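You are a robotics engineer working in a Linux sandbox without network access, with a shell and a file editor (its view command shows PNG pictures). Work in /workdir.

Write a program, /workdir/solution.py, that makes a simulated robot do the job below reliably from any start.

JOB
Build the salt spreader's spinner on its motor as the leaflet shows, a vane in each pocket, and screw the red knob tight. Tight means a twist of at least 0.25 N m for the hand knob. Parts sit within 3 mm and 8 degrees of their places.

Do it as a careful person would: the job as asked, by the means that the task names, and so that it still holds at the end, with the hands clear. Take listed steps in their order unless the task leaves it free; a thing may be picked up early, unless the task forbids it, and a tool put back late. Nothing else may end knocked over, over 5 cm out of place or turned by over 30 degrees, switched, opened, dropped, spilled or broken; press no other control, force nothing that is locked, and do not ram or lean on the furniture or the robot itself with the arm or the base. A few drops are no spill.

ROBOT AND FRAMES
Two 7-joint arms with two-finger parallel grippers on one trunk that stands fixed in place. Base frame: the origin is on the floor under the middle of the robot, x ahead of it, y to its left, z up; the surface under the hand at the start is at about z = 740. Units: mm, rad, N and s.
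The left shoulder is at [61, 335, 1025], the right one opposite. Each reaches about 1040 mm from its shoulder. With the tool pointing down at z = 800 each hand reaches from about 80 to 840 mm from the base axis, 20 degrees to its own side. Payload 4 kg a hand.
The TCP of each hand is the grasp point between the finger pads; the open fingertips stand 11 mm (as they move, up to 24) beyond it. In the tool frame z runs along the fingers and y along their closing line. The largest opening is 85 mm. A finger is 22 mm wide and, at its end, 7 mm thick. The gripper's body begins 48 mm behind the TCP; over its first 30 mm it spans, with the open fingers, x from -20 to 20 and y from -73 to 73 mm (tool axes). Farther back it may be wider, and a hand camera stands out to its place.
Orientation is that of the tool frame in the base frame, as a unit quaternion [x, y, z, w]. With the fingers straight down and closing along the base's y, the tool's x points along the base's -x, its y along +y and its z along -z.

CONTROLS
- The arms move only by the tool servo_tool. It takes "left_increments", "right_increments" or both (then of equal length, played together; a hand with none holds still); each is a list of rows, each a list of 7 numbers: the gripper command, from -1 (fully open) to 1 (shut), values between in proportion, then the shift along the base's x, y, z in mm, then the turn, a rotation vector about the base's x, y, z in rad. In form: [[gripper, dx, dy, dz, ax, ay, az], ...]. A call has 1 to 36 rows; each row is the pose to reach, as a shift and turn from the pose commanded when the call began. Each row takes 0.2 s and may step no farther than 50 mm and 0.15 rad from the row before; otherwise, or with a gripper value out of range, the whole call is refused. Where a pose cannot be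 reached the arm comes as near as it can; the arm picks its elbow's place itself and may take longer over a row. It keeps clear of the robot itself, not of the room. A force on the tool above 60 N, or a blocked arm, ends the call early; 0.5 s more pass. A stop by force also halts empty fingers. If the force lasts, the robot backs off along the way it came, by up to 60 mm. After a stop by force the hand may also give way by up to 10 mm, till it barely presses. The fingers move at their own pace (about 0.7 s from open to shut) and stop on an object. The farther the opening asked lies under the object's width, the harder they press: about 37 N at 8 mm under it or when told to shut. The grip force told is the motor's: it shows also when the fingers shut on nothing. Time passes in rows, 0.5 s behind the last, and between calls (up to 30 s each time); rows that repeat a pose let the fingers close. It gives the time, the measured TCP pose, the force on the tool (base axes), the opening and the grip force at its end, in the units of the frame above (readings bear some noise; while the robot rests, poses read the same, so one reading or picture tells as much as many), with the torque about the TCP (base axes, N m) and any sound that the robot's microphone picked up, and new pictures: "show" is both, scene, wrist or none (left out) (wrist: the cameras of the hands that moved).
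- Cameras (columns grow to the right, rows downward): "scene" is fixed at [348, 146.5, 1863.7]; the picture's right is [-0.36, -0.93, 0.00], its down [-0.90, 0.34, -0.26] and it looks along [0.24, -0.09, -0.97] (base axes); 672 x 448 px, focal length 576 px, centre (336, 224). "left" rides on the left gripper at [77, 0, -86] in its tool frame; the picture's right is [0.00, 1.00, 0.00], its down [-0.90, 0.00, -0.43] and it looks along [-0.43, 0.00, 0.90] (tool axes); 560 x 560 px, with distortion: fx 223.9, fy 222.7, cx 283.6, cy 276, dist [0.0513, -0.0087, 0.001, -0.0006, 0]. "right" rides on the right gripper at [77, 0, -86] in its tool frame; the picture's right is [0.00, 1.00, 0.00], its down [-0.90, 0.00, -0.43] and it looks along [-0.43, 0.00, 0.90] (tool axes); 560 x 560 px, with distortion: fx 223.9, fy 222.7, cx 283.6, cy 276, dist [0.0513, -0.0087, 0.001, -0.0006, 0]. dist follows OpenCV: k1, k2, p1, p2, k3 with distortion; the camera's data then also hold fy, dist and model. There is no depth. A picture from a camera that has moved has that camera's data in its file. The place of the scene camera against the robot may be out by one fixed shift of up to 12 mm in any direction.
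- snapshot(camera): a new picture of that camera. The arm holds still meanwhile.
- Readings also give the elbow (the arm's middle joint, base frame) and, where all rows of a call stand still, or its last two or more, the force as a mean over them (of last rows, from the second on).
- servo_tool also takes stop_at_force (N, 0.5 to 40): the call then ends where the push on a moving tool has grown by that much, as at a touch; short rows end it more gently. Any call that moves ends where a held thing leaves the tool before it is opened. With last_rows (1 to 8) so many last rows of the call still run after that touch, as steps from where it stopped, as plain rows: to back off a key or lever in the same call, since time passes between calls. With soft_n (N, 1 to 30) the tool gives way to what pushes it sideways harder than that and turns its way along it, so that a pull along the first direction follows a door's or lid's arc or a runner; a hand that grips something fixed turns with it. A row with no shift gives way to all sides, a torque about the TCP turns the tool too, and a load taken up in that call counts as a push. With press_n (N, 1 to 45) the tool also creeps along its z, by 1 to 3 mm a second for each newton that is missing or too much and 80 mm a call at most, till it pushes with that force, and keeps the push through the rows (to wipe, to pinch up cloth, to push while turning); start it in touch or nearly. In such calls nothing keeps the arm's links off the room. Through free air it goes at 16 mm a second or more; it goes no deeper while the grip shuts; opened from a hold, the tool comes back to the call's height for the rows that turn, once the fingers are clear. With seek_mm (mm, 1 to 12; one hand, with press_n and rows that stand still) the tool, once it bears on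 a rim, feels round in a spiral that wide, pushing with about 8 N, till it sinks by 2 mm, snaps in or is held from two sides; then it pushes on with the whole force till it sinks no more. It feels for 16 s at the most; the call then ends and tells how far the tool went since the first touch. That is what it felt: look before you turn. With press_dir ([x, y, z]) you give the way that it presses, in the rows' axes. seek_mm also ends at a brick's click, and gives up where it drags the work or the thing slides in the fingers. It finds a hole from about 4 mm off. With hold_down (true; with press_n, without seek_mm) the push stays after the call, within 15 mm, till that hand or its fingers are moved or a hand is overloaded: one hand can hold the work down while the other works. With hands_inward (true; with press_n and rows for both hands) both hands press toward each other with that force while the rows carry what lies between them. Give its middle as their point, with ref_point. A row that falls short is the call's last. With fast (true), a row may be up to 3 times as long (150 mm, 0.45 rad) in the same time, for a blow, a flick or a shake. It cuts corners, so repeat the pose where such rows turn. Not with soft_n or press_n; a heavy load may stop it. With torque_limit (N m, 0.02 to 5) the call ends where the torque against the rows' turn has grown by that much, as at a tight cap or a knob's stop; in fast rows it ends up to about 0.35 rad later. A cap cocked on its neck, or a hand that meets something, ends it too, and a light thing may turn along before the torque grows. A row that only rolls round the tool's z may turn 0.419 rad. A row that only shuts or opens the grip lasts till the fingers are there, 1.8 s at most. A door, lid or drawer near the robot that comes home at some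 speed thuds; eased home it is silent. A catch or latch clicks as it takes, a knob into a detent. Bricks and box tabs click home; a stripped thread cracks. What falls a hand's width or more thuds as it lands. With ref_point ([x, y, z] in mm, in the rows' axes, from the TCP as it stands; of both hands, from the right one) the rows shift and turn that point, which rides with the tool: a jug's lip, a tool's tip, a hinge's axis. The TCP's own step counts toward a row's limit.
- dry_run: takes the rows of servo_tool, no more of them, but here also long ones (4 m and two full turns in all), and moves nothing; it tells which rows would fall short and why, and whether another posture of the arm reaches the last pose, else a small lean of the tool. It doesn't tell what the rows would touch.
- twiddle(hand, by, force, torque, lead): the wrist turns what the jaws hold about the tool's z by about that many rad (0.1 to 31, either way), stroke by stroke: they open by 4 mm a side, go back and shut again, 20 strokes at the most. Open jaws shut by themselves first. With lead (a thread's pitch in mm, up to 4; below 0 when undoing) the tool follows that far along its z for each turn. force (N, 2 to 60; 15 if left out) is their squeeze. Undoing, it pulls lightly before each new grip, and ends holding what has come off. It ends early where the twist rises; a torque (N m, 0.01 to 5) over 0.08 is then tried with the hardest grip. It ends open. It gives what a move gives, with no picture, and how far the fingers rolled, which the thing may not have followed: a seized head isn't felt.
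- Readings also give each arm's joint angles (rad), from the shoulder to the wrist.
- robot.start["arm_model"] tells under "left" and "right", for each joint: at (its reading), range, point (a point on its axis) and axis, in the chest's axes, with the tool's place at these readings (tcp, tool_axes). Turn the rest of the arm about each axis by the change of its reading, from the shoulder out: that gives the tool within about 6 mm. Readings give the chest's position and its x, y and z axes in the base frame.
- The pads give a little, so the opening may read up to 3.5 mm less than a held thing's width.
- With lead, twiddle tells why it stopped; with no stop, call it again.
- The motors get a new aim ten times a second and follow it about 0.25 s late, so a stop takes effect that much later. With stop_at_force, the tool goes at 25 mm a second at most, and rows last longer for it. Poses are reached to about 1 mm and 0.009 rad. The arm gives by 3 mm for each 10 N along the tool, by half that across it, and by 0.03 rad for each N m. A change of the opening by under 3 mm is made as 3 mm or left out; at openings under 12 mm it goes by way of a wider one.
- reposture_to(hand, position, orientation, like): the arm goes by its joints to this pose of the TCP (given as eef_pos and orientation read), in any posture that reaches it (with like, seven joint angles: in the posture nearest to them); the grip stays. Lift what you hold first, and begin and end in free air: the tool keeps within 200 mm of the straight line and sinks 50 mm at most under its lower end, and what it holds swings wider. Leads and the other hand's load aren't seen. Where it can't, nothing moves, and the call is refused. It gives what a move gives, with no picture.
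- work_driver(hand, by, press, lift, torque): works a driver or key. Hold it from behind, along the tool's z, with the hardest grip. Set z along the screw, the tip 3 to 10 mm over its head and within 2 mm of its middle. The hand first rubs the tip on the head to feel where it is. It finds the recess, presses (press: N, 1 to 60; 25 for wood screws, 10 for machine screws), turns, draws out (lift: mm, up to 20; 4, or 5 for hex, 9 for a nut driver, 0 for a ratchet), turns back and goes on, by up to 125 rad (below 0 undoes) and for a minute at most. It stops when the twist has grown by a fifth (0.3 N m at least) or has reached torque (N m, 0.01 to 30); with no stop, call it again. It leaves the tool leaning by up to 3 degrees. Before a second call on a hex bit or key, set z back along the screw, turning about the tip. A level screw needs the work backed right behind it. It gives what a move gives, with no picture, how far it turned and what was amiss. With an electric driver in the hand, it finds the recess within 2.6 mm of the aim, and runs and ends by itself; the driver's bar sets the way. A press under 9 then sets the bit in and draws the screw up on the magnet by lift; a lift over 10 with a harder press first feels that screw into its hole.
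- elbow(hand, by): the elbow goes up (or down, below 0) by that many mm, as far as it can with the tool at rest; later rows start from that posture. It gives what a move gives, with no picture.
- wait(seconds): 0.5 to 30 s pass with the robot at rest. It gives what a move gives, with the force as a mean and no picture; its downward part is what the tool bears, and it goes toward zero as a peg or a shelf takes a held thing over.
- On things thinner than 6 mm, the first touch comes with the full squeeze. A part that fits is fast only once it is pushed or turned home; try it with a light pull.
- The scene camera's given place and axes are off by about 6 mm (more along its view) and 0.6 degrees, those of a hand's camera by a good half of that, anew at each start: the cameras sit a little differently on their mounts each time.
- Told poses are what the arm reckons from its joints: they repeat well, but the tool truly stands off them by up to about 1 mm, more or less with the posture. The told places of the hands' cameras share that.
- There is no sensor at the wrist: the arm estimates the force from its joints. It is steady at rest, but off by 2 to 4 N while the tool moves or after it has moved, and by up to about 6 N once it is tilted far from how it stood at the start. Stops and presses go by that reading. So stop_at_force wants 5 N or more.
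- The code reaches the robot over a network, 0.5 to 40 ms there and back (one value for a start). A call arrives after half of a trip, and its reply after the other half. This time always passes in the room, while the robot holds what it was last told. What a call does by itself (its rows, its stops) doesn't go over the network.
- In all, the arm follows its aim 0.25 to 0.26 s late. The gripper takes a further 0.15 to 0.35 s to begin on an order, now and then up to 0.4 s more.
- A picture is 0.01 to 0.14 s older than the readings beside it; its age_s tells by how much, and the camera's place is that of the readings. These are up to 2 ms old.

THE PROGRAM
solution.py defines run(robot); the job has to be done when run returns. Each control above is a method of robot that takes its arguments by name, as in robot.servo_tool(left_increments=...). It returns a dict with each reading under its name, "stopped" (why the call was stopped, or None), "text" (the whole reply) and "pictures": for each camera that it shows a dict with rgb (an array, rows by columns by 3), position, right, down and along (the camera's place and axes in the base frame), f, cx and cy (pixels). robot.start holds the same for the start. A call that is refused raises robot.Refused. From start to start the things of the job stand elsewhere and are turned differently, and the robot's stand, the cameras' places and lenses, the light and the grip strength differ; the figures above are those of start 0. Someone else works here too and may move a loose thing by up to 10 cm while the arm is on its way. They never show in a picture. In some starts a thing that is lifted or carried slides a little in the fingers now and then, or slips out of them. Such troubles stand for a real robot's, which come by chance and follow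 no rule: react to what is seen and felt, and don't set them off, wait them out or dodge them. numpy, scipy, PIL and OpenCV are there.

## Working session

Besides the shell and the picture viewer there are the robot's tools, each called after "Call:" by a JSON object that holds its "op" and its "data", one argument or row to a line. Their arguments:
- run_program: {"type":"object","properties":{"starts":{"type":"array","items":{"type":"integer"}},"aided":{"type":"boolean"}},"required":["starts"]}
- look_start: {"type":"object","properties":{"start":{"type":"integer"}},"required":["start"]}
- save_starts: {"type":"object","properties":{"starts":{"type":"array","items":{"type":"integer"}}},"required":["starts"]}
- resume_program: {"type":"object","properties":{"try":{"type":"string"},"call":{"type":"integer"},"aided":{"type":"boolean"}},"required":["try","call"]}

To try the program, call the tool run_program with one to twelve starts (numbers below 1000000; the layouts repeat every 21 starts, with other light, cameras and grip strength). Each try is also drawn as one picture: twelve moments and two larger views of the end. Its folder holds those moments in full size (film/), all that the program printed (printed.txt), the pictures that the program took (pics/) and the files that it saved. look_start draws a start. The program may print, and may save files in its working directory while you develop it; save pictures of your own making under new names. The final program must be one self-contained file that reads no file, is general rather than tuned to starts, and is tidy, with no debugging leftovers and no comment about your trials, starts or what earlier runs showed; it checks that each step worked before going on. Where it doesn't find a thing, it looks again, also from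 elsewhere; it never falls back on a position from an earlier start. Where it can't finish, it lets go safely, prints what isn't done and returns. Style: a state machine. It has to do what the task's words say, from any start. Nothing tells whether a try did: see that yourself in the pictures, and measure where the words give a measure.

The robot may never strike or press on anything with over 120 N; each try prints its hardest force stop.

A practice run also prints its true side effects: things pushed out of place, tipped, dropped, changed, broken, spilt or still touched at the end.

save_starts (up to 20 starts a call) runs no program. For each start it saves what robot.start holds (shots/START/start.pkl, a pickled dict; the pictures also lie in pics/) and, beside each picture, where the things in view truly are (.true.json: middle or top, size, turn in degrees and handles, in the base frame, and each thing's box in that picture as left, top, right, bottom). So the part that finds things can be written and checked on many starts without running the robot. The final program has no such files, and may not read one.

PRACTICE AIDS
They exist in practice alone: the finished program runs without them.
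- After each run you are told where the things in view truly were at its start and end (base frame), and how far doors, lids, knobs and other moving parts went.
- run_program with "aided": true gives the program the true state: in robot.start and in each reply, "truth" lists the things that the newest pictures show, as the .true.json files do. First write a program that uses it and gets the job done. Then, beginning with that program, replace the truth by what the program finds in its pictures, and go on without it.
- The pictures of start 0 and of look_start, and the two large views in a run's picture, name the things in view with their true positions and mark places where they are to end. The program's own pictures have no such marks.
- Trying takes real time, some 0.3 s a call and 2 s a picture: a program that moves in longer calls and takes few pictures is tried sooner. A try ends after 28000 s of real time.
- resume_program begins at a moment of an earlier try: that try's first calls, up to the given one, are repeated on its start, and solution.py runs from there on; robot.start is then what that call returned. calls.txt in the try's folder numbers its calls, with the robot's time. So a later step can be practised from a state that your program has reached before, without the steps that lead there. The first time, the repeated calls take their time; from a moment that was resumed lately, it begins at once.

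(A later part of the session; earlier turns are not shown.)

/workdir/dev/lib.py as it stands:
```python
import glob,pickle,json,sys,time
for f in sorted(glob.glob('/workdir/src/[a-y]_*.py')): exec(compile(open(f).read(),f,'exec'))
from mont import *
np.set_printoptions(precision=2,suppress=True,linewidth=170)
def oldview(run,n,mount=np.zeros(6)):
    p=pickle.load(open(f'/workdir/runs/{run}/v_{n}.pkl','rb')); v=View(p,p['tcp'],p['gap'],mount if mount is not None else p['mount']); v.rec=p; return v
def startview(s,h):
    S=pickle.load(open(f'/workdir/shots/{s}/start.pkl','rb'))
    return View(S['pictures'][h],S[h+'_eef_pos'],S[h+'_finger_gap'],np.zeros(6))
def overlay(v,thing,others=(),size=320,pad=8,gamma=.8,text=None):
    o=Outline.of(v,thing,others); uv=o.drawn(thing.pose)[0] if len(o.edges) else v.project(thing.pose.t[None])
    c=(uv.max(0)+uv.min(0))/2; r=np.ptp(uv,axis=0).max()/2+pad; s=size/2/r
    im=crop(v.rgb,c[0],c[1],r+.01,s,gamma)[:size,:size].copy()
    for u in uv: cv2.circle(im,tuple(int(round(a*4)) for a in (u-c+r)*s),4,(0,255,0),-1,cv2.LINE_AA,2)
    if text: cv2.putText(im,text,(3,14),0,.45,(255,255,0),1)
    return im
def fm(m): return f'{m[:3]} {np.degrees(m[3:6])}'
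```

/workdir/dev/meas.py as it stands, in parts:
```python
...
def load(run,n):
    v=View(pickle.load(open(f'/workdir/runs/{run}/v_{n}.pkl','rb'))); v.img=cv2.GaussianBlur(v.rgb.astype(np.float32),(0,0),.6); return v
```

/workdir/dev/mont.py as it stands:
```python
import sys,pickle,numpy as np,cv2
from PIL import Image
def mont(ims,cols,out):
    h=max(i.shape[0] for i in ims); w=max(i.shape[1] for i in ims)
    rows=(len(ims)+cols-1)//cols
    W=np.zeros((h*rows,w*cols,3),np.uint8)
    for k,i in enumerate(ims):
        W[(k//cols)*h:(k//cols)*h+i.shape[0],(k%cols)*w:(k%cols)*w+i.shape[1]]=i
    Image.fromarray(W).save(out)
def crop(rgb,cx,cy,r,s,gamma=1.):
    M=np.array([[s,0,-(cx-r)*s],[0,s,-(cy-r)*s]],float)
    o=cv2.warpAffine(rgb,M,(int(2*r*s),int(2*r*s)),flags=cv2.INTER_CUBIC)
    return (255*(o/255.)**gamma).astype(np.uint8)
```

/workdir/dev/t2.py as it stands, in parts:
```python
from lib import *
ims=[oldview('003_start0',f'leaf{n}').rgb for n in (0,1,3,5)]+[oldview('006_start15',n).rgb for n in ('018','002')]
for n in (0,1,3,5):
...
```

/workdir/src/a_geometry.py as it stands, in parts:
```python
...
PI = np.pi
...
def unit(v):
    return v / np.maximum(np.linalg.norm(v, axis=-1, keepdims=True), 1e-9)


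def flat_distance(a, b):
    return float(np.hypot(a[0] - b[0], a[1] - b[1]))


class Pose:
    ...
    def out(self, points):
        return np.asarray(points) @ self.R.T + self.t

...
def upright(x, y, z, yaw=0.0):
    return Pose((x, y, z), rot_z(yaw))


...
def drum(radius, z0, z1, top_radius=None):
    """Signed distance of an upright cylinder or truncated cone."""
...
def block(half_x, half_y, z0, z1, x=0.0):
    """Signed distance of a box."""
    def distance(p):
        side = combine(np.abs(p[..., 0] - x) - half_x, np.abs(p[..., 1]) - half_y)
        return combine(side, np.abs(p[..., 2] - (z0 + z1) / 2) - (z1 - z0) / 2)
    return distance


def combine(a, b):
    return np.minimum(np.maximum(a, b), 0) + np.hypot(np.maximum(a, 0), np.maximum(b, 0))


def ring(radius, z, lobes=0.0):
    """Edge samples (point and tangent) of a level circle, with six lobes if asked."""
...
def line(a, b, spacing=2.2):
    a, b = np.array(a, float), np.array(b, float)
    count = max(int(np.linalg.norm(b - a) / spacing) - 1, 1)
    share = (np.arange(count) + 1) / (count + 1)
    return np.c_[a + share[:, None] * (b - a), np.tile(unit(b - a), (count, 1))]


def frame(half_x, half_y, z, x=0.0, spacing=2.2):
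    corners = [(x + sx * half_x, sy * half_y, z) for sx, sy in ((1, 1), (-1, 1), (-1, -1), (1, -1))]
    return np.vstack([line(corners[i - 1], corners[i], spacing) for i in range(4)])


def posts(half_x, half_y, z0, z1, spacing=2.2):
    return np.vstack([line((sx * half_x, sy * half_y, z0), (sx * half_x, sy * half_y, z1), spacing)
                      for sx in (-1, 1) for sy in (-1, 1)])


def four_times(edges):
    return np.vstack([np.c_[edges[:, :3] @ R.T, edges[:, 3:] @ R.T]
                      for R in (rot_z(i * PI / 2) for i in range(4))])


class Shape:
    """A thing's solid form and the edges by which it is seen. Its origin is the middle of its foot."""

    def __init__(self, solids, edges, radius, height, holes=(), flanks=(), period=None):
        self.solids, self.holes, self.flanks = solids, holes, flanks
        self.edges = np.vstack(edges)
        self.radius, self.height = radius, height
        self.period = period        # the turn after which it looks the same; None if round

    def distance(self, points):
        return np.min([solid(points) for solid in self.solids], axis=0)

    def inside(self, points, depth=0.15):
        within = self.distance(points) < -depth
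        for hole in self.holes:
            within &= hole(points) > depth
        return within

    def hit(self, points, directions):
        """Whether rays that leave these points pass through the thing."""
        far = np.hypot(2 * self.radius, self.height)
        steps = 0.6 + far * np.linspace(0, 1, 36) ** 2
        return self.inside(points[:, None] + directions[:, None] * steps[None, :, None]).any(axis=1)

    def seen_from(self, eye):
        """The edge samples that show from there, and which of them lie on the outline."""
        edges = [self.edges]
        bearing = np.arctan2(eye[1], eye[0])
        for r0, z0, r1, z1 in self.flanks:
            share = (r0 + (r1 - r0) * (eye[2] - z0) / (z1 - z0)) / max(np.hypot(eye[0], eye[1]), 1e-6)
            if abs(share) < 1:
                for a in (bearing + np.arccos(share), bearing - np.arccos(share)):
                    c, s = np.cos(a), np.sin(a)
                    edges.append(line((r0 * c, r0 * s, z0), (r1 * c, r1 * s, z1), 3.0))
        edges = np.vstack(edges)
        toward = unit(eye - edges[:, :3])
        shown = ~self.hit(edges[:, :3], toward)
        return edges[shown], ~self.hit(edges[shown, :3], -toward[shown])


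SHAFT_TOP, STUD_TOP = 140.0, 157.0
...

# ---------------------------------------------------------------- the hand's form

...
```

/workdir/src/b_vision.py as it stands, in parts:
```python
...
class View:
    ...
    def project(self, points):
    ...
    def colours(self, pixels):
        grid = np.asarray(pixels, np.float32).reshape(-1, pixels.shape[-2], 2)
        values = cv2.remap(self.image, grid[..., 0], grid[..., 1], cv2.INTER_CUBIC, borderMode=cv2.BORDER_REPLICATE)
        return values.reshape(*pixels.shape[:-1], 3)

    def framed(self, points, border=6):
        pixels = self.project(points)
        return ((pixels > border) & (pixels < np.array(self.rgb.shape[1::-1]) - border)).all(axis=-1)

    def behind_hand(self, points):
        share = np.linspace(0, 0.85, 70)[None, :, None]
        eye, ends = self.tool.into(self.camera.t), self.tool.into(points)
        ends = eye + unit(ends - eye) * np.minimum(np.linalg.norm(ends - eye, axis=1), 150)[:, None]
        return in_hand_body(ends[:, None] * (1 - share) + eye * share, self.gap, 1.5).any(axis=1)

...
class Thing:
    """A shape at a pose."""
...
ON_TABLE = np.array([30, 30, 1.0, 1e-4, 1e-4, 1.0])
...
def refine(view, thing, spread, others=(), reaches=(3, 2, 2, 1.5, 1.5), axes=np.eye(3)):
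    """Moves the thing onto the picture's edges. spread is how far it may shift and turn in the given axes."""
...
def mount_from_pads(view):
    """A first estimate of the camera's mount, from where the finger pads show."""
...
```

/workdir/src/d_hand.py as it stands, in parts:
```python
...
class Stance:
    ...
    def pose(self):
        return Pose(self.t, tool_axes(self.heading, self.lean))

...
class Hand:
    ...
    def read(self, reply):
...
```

View /tmp/m.png

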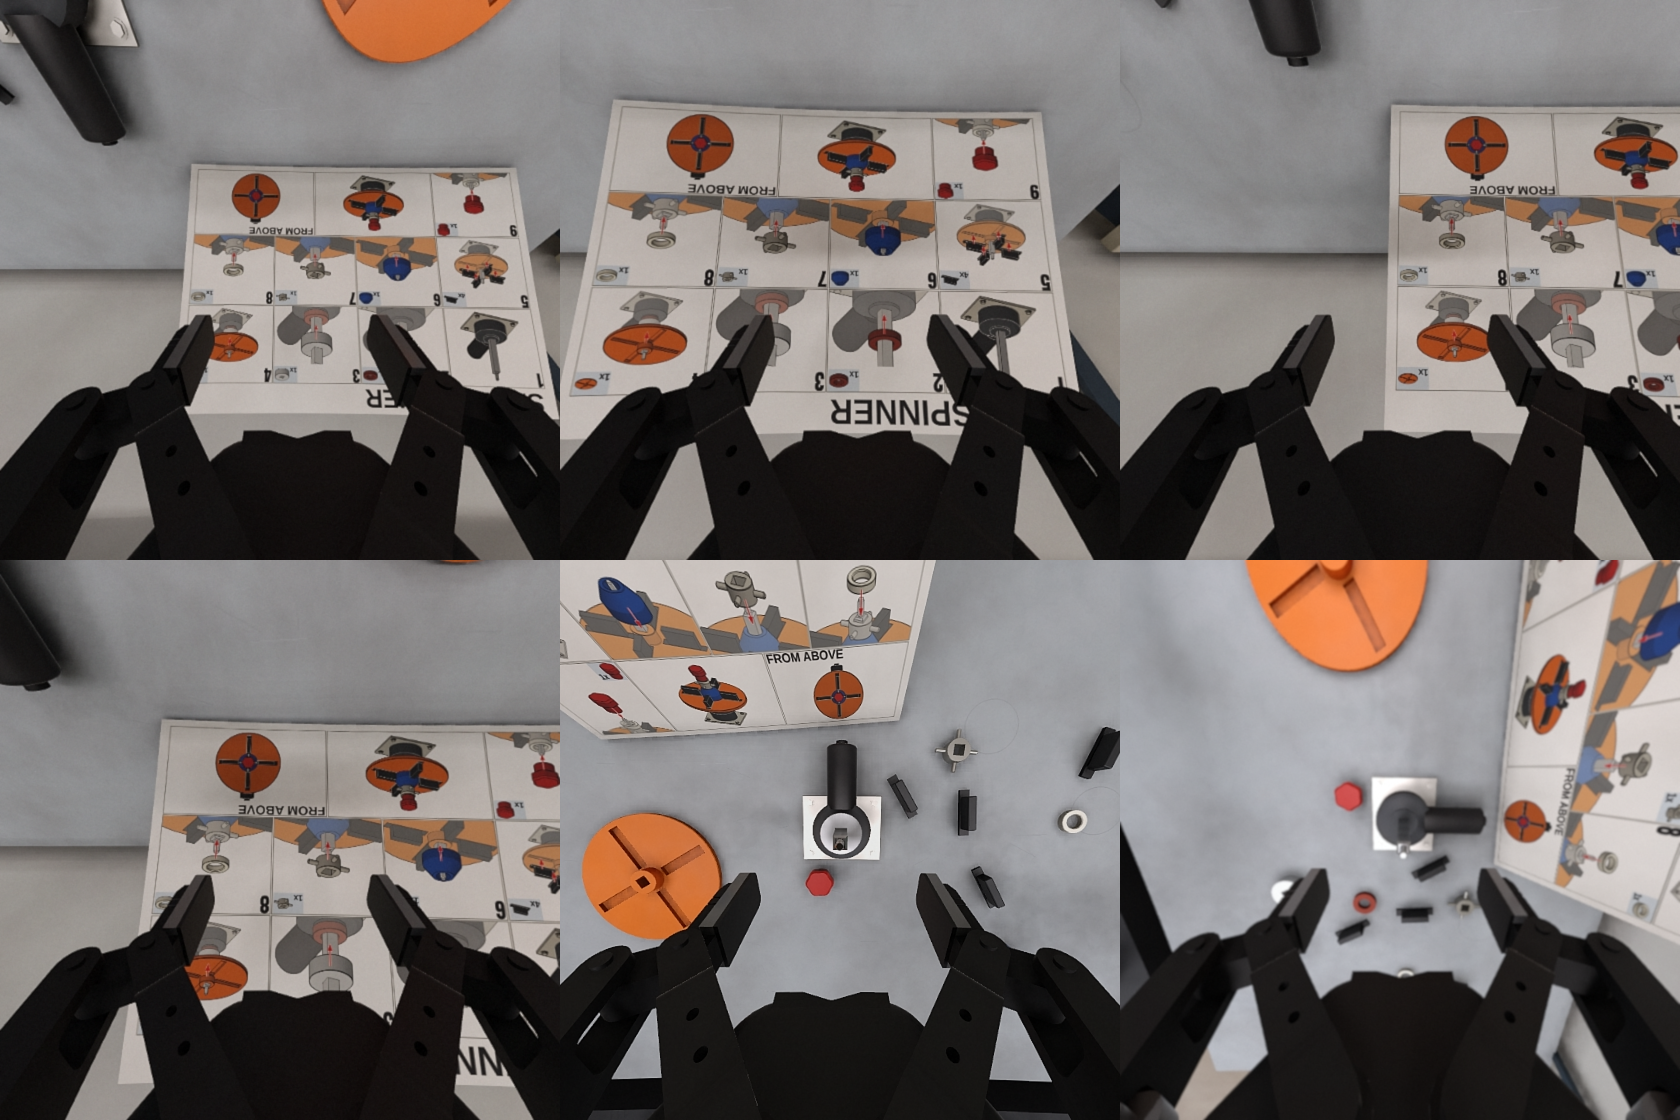

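```bash
cd /workdir/dev; cat > t6.py <<'E'
from lib import *
from scipy.optimize import least_squares
m=np.r_[-4.1,0,-4.8,0,0,0]
v=oldview('003_start0','leaf1',m); v2=oldview('003_start0','leaf0',m)
def board(p):
    return upright(p[0],p[1],740,p[2])
def P(u,w,t=0.349): return np.stack([w*np.sin(t),u+0*w,w*np.cos(t)+0*u],-1)
def res(p):
    return np.r_[(v.project(board(p).out(P(np.array([-210,210.]),np.zeros(2))))-[[54,99],[482,112]]).ravel(),(v2.project(board(p).out(P(np.array([-210,210.,-210]),np.array([0,0,282.]),p[3])))-[[191,164],[516,168],[184,413]]).ravel()]
r=least_squares(res,[800,200,0,.35]); print(r.x,r.fun)
u,w=np.meshgrid(np.arange(230,-230,-.5),np.arange(300,-20,-.5))
px=v.project(board(r.x).out(P(u,w,r.x[3]))).astype(np.float32)
im=cv2.remap(v.rgb,px[...,0],px[...,1],cv2.INTER_CUBIC)
for k in range(-200,201,50): cv2.putText(im,str(k),(int((230-k)*2)-10,632),0,.4,(0,0,255),1); cv2.line(im,(int((230-k)*2),612),(int((230-k)*2),620),(0,0,255))
for k in range(0,300,20): cv2.putText(im,str(k),(0,int((300-k)*2)+4),0,.4,(0,0,255),1); cv2.line(im,(28,int((300-k)*2)),(36,int((300-k)*2)),(0,0,255))
Image.fromarray(im).save('/tmp/m.png')
E
python t6.py
```

```text
[818.65 285.23  -0.01   0.47] [  8.6    2.37  -1.23  -2.17   4.59   0.19  -0.66  -2.62 -11.81 -17.78]
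```

View /tmp/m.png

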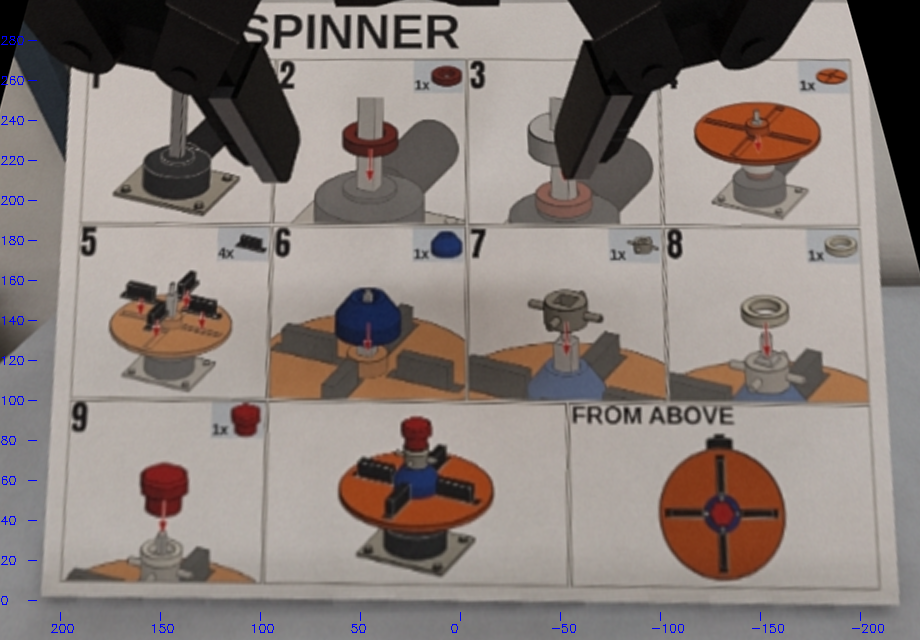

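```bash
cd /workdir/dev; cat > t6.py <<'E'
from lib import *
from scipy.optimize import minimize
m=np.r_[3.66,-.67,-1.1,0,0,0]
for m in (np.r_[3.66,-.67,-1.1,0,0,0],np.r_[-4.1,0,-4.8,0,0,0]):
  V=[oldview('003_start0',n,m) for n in ('leaf1','leaf0','leaf5')]
  v=V[0]
  def P(u,w,t): return np.stack([w*np.sin(t),u+0*w,w*np.cos(t)+0*u],-1)
  def rect(v,p,u,w):
    px=v.project(upright(p[0],p[1],740,p[2]).out(P(u,w,p[3]))).astype(np.float32); return cv2.remap(v.image,px[...,0],px[...,1],cv2.INTER_LINEAR)
  u,w=np.meshgrid(np.arange(150,-200,-1.),np.arange(170,0,-1.))
  def cost(q,s):
    p=[q[0],285,q[1]/100,q[2]/100]; I=[cv2.GaussianBlur(rect(x,p,u,w),(0,0),s) for x in V[:2]]; I=[(i-i.mean())/i.std() for i in I]; return np.mean((I[0]-I[1])**2)
  q=[818,-1,60]
  for s in (6,3,1.5): r=minimize(cost,q,args=(s,),method='Nelder-Mead',options=dict(initial_simplex=np.array(q)+np.r_[np.zeros((1,3)),np.eye(3)*4])); q=r.x
  print(q,r.fun)
p=[q[0],281,q[1]/100,q[2]/100]
u,w=np.meshgrid(np.arange(230,-230,-.5),np.arange(340,-20,-.5))
im=rect(V[0],p,u,w).astype(np.uint8)
for k in range(-200,201,50): cv2.putText(im,str(k),(int((230-k)*2)-10,712),0,.4,(0,0,255),1); cv2.line(im,(int((230-k)*2),692),(int((230-k)*2),700),(0,0,255))
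for k in range(0,340,20): cv2.putText(im,str(k),(0,int((340-k)*2)+4),0,.4,(0,0,255),1); cv2.line(im,(28,int((340-k)*2)),(36,int((340-k)*2)),(0,0,255))
Image.fromarray(im).save('/tmp/m.png')
E
python t6.py
```

```text
[818.04  -2.03  52.68] 0.057462312281131744
[814.93  -2.19  52.06] 0.05757484212517738
```

View /tmp/m.png

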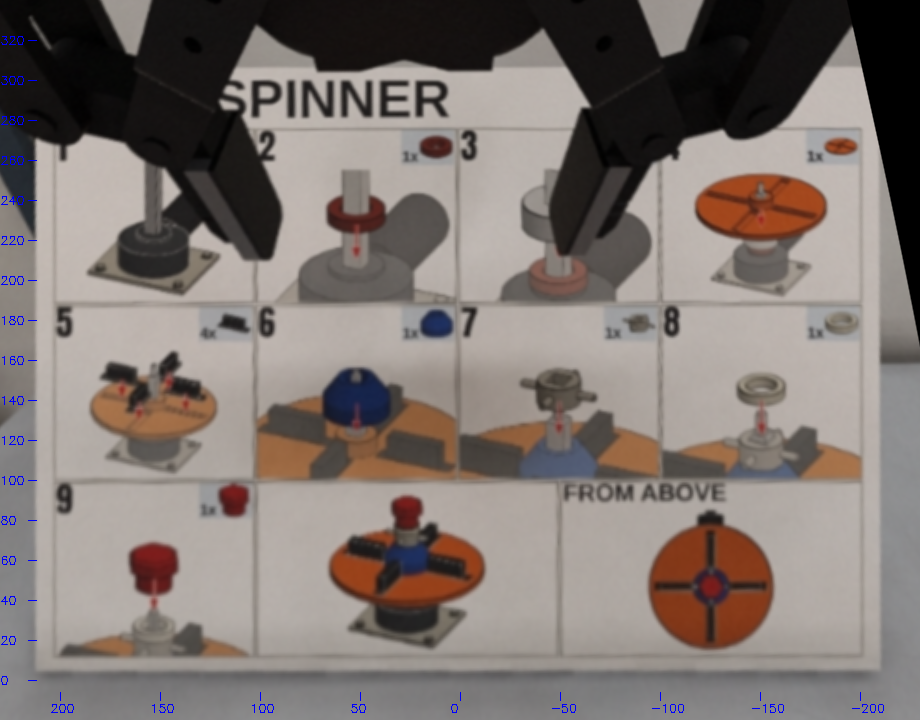

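```bash
cd /workdir/dev; grep -n "grip" ../runs/004_start15/solution.py | head -20; cat > t2.py <<'E'
from lib import *
ims=[oldview('004_start15',n).rgb for n in ('grip0','grip1','grip2','grip3','gripc','gripg12')]
print([k for k in oldview('004_start15','grip0').rec])
mont(ims,3,'/tmp/m.png')
E
python t2.py
```

```text
12:        s.robot=robot; s.side=side; s.grip=-1.; s.take(robot.start); s.n=0
13:        if s.r[side+'_grasp_force']>5: s.grip=1.
21:    def go(s, p, R=None, grip=None, step=45., **k):
22:        if grip is not None: s.grip=grip
27:        return s.rows([[s.grip,*(d*i/n),*(w*i/n)] for i in list(range(1,n+1))+[n]], **k)
28:    def setgrip(s,g):
29:        s.grip=g; return s.rows([[g,0,0,0,0,0,0]]*2)
30:    def opening(s,mm): return s.setgrip(1-2*mm/85.)
62:        r=a.rows([[a.grip,*(q-a.p),*Rot.from_matrix(R@a.R.T).as_rotvec()] for q,R in Q],**k)
77:        path(R,[580,-60,990],y,0); R.look(f'own{i}'); L.look(f'grip{i}')
80:        R.opening(g); print(R.gap); L.look(f'gripg{g}')
82:    L.look('gripc')
['position', 'right', 'down', 'along', 'f', 'cx', 'cy', 'fy', 'dist', 'model', 'age_s', 'rgb', 'tcp', 'R', 'truth', 'gap']
```

View /tmp/m.png

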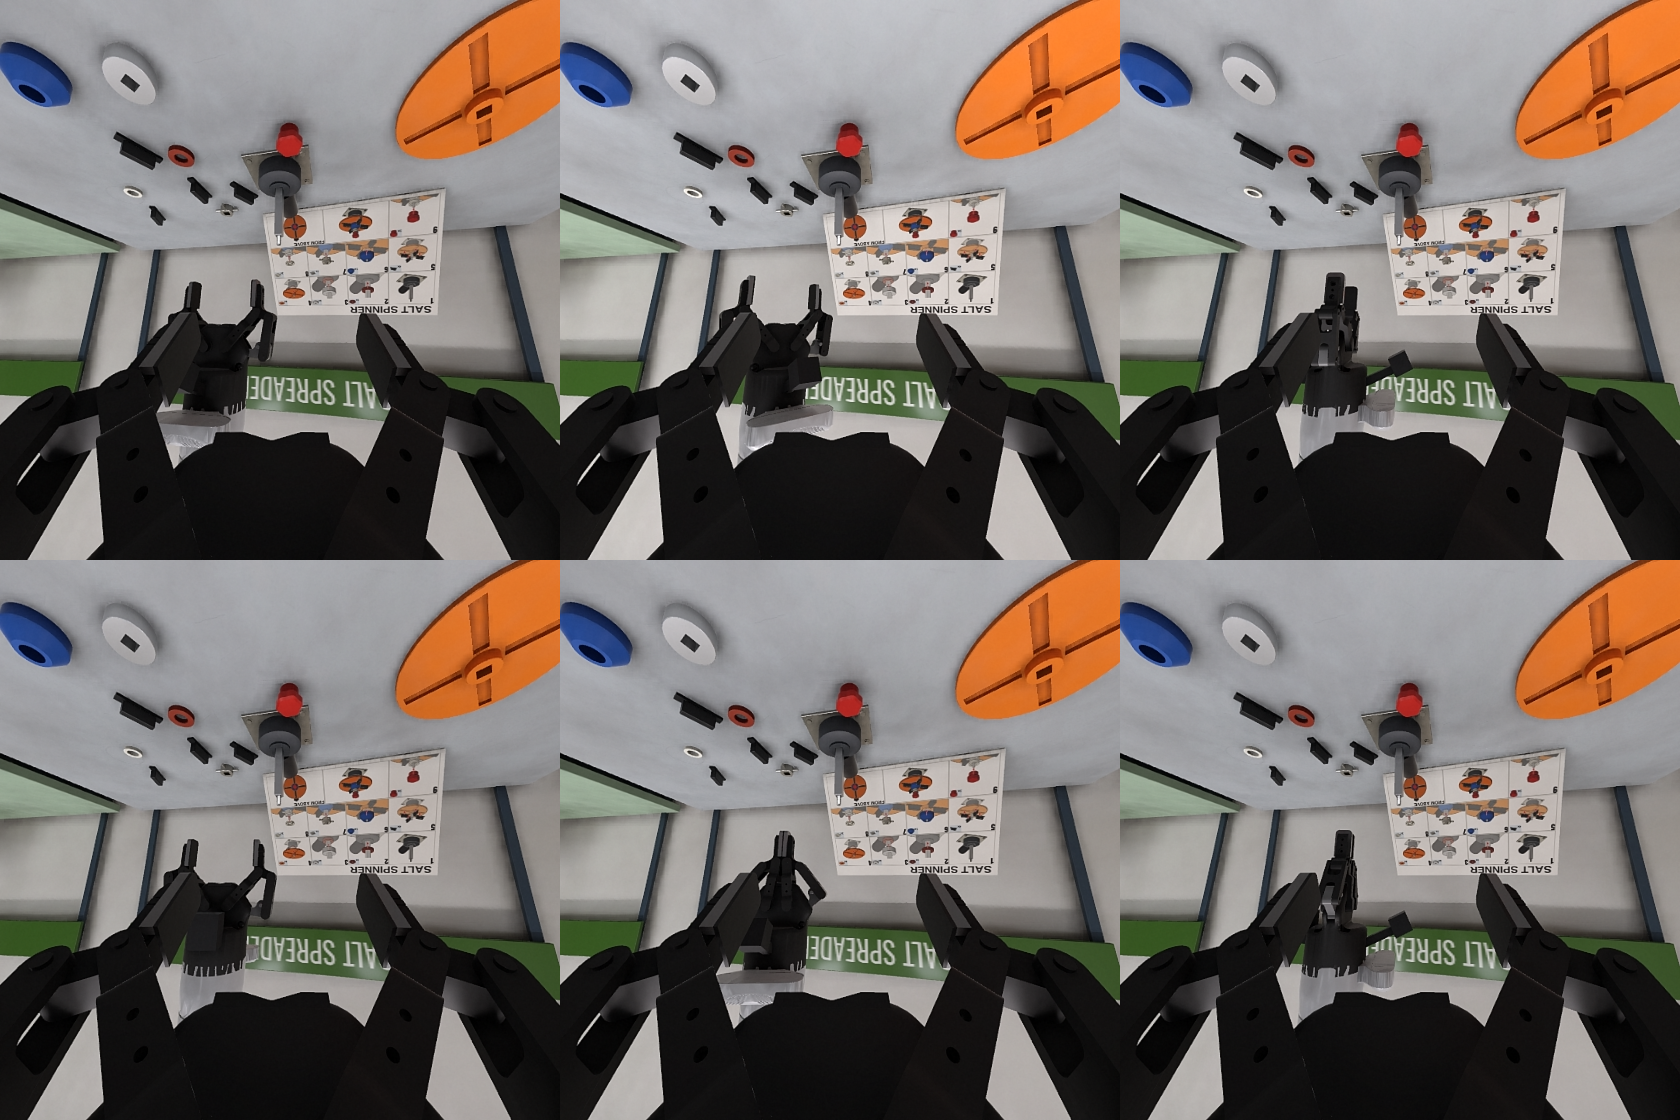

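```bash
cd /workdir; python - <<'E'
p='src/a_geometry.py'; s=open(p).read()
a=s.index('class Shape'); b=s.index('# ---------------------------------------------------------------- the hand')
s=s[:a]+'''class Shape:
    """A thing's solid form and the edges by which it is seen. Its origin is the middle of its foot."""

    def __init__(self, solids, edges, radius, height, holes=(), flanks=(), period=None):
        self.solids, self.holes, self.flanks = solids, holes, flanks
        self.edges = np.vstack(edges)
        self.radius, self.height = radius, height
        self.period = period        # the turn after which it looks the same; None if round
        across = np.linspace(-radius, radius, 19)
        grid = np.array(list(itertools.product(across, across, np.linspace(0.15, 0.8, 3) * height)))
        self.core = grid[self.inside(grid, 1.0)]

    def distance(self, points):
        return np.min([solid(points) for solid in self.solids], axis=0)

    def inside(self, points, depth=0.15):
        within = self.distance(points) < -depth
        for hole in self.holes:
            within &= hole(points) > depth
        return within

    def hit(self, points, directions):
        """Whether rays that leave these points pass through the thing."""
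        far = np.hypot(2 * self.radius, self.height)
        steps = 0.6 + far * np.linspace(0, 1, 36) ** 2
        return self.inside(points[:, None] + directions[:, None] * steps[None, :, None]).any(axis=1)

    def seen_from(self, eye):
        """The edge samples that show from there, and which of them lie on the outline."""
        edges = [self.edges]
        bearing = np.arctan2(eye[1], eye[0])
        for r0, z0, r1, z1 in self.flanks:
            share = (r0 + (r1 - r0) * (eye[2] - z0) / (z1 - z0)) / max(np.hypot(eye[0], eye[1]), 1e-6)
            if abs(share) < 1:
                for a in (bearing + np.arccos(share), bearing - np.arccos(share)):
                    c, s = np.cos(a), np.sin(a)
                    edges.append(line((r0 * c, r0 * s, z0), (r1 * c, r1 * s, z1), 3.0))
        edges = np.vstack(edges)
        toward = unit(eye - edges[:, :3])
        shown = ~self.hit(edges[:, :3], toward)
        return edges[shown], ~self.hit(edges[shown, :3], -toward[shown])


def on_card(across, up):
    """A point of the leaflet's face, which leans back by 30 degrees."""
    return np.array([0.5 * up, across, 0.866 * up])


def card_stand(points):
    """Signed distance of the leaflet with the room behind it."""
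    x, y, z = np.moveaxis(points, -1, 0)
    return combine(np.maximum.reduce([0.5 * z - 0.866 * x, x - 193, z - 265]), np.abs(y) - 210)


def card_edges():
    """The leaflet's border, the lines between its drawings and the round drawing of the spinner from above."""
    rules = [((-210, up), (210, up)) for up in (0, 96, 185)] + [((y, 0), (y, 200)) for y in (-210, 210)]
    rules += [((-51, 8), (-51, 96)), ((101, 8), (101, 185)), ((0, 96), (0, 185)), ((-101, 96), (-101, 185))]
    circle = [ROUND_DRAWING + 31 * on_card(np.cos(a), np.sin(a)) for a in np.linspace(0, 2 * PI, 41)]
    return [line(on_card(*a), on_card(*b), 9.0) for a, b in rules] + list(map(line, circle, circle[1:]))


ROUND_DRAWING = on_card(-126.5, 43)
SHAFT_TOP, STUD_TOP = 143.0, 158.0
DISC_FACE, POCKET_DEPTH, POCKET_MIDDLE = 9.0, 4.0, 55.9

SHAPES = {
    "seal": Shape([drum(21, 0, 10)], [ring(21, 10), ring(21, 0), ring(10.7, 10), ring(10.7, 0)],
                  21, 10, holes=[drum(10.7, -1, 11)]),
    "washer": Shape([drum(17, 0, 8)], [ring(17, 8), ring(10.5, 8)], 17, 8, holes=[drum(10.5, -1, 9)]),
    "hub": Shape([drum(26, 0, 20)], [ring(26, 20), frame(7.25, 7.25, 20, spacing=1.6)],
                 26, 20, holes=[block(7.25, 7.25, -1, 21)], period=PI / 2),
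    "agitator": Shape([drum(16, 0, 18), block(29.5, 2.5, 6.5, 11.5), block(2.5, 29.5, 6.5, 11.5)],
                      [ring(16, 18), frame(7.25, 7.25, 18, spacing=1.6)],
                      29.5, 18, holes=[block(7.25, 7.25, -1, 19)], period=PI / 2),
    "cone": Shape([drum(29, 0, 15.5), drum(29, 15.5, 34, 16)],
                  [ring(29, 0), ring(29, 15.5), ring(16, 34), ring(10.3, 34)],
                  29, 34, holes=[drum(10.3, -1, 35)], flanks=[(29, 0, 29, 15.5), (29, 15.5, 16, 34)]),
    "vane": Shape([block(34.5, 6.8, 0, 4), block(23.7, 5.7, 0, 28)],
                  [frame(34.5, 6.8, 0), frame(34.5, 6.8, 4), frame(23.7, 5.7, 28), posts(23.7, 5.7, 4, 28)],
                  35, 28, period=PI),
    "knob": Shape([drum(14.4, 0, 19), drum(18.8, 18, 28), drum(18.8, 28, 31, 16.1)],
                  [ring(14.4, 0), ring(19.8, 18, 0.95), ring(19.8, 28, 0.95), ring(17.1, 31, 0.95)],
                  21, 31, flanks=[(14.4, 0, 14.4, 18)], period=PI / 3),
    "disc": Shape([drum(99.5, 0, DISC_FACE), drum(17.8, 0, 24)],
                  [ring(99.5, DISC_FACE), ring(99.5, 0), ring(17.8, 24), frame(7.35, 7.35, 24),
                   four_times(frame(35, 7.5, DISC_FACE, POCKET_MIDDLE, 3.5))],
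                  99.5, 24, holes=[block(7.35, 7.35, -1, 25)], period=PI / 2),
    "motor": Shape([block(49.5, 59.6, 0, 4), drum(40.8, 0, 35.5), drum(20, 0, 41), block(7, 7, 0, 138),
                    drum(4, 0, STUD_TOP), block(45, 20, 6, 50, x=75)],
                   [frame(49.5, 59.6, 4, spacing=4), ring(40.8, 4), ring(40.8, 35.5),
                    posts(7, 7, 41, 137, 4), frame(7, 7, 138, spacing=1.6)],
                   120, STUD_TOP, flanks=[(40.8, 4, 40.8, 35.5)], period=2 * PI),
    "leaflet": Shape([card_stand], card_edges(), 285, 265, period=2 * PI),
}


'''+s[b:]
open(p,'w').write(s)
E
cd dev; cat >> lib.py <<'E'
KIND={'shaft seal':'seal','drive hub':'hub','spinner disc':'disc','spinner vane':'vane','clamp cone':'cone','salt agitator':'agitator','thrust washer':'washer','hand knob':'knob'}
def truth(s):
    out=[]
    for c in ('scene','left','right'):
        for x in json.load(open(f'/workdir/shots/{s}/pics/000_{c}.true.json'))['things']:
            if x['name'] in KIND and not any(flat_distance(t.pose.t,x['centre'])<3 for t in out):
                out.append(Thing(KIND[x['name']],upright(*x['centre'][:2],740,np.radians(x['yaw']))))
    return out+[Thing('motor',upright(660,0,740))]
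E
cat > t7.py <<'E'
from lib import *
from collections import defaultdict
D=defaultdict(list)
def white(v):
    px=v.image[:300:4,::4].reshape(-1,3); ok=(px.max(1)<1.45*px.min(1))&(px.min(1)>50); return np.median(px[ok],0)
def do(v,T):
    w=white(v)
    for t in T:
        P=t.pose.out(t.shape.core); ok=v.framed(P)&~v.behind_hand(P)
        if ok.mean()<.95: continue
        t=Thing(t.kind,t.pose); refine(v,t,ON_TABLE,T,(4,3,2,2,1.5)); P=t.pose.out(t.shape.core)
        c=np.median(v.colours(v.project(P)),0)/w; D[t.kind].append([*c,c[0]/c[1],c[1]/c[2],t.score,np.linalg.norm(v.camera.t-t.pose.t)])
for s in range(20):
    for h in('left','right'):
        v=startview(s,h); mount_from_pads(v); do(v,truth(s))
for n in range(1,7): do(oldview('006_start15',f'{n:03d}',np.r_[.5,3.06,-8.97,np.radians([.18,-.05,.06])]),truth(15))
for k in D:
    a=np.array(D[k]); print(k,len(a)); print(np.percentile(a,[0,5,50,95,100],axis=0))
E
time python t7.py
```

```text
seal 42
[[  0.78   0.34   0.27   1.95   1.16   0.89 198.79]
 [  0.78   0.34   0.28   2.     1.18   0.91 418.15]
 [  0.86   0.4    0.32   2.17   1.24   0.96 526.96]
 [  0.89   0.44   0.38   2.3    1.28   1.   588.54]
 [  0.92   0.47   0.4    2.36   1.29   1.   613.38]]
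hub 41
[[  1.1    1.09   1.07   0.99   0.98   0.93 239.25]
 [  1.15   1.13   1.12   1.     0.98   0.94 414.71]
 [  1.41   1.39   1.39   1.02   1.     0.96 512.05]
 [  1.6    1.6    1.58   1.03   1.03   1.   624.02]
 [  1.65   1.62   1.64   1.03   1.06   1.   664.67]]
vane 139
[[  0.12   0.12   0.12   0.94   0.93   0.55 239.04]
 [  0.13   0.13   0.13   0.96   0.96   0.66 400.79]
 [  0.23   0.24   0.24   1.     1.     0.81 568.89]
 [  0.33   0.33   0.33   1.02   1.04   0.94 713.28]
 [  0.42   0.41   0.41   1.04   1.06   0.96 757.95]]
cone 35
[[  0.18   0.32   0.63   0.52   0.5    0.89 408.41]
 [  0.19   0.33   0.65   0.53   0.51   0.91 422.11]
 [  0.24   0.43   0.82   0.57   0.52   0.98 575.08]
 [  0.28   0.48   0.9    0.61   0.54   1.   789.91]
 [  0.31   0.49   0.91   0.69   0.55   1.   802.04]]
agitator 28
[[  0.61   0.6    0.55   1.01   1.05   0.52 387.24]
 [  0.62   0.6    0.55   1.02   1.06   0.62 418.22]
 [  0.66   0.64   0.59   1.04   1.08   0.71 581.5 ]
 [  0.75   0.72   0.67   1.05   1.1    0.83 717.56]
 [  0.86   0.83   0.78   1.05   1.1    0.84 752.35]]
knob 46
[[  1.02   0.25   0.22   2.34   1.04   0.82 274.2 ]
 [  1.06   0.27   0.23   2.5    1.05   0.89 324.6 ]
 [  1.16   0.33   0.3    3.44   1.11   0.96 526.38]
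 [  1.23   0.46   0.44   4.14   1.18   1.   611.95]
 [  1.23   0.49   0.47   4.31   1.21   1.   683.43]]
motor 21
[[  0.33   0.33   0.33   0.96   0.94   0.74 259.69]
 [  0.33   0.33   0.34   0.97   0.96   0.78 317.89]
 [  0.37   0.37   0.38   1.     0.98   0.83 530.29]
 [  0.42   0.42   0.44   1.02   1.01   0.9  636.48]
 [  0.43   0.43   0.45   1.02   1.04   0.94 644.26]]
washer 30
[[  0.88   0.88   0.85   1.     1.01   0.45 469.31]
 [  0.9    0.89   0.86   1.     1.02   0.5  483.02]
 [  1.17   1.14   1.07   1.02   1.05   1.   614.65]
 [  1.29   1.25   1.2    1.04   1.06   1.   758.8 ]
 [  1.39   1.35   1.28   1.04   1.07   1.   779.82]]
disc 20
[[  1.3    0.67   0.24   1.84   2.16   0.91 452.69]
 [  1.34   0.7    0.25   1.84   2.22   0.91 455.75]
 [  1.4    0.72   0.28   1.93   2.56   0.95 551.29]
 [  1.44   0.77   0.34   1.99   2.82   0.97 771.53]
 [  1.44   0.77   0.35   1.99   2.89   0.98 787.63]]
real	0m12.897s
user	0m12.507s
sys	0m0.646s
```

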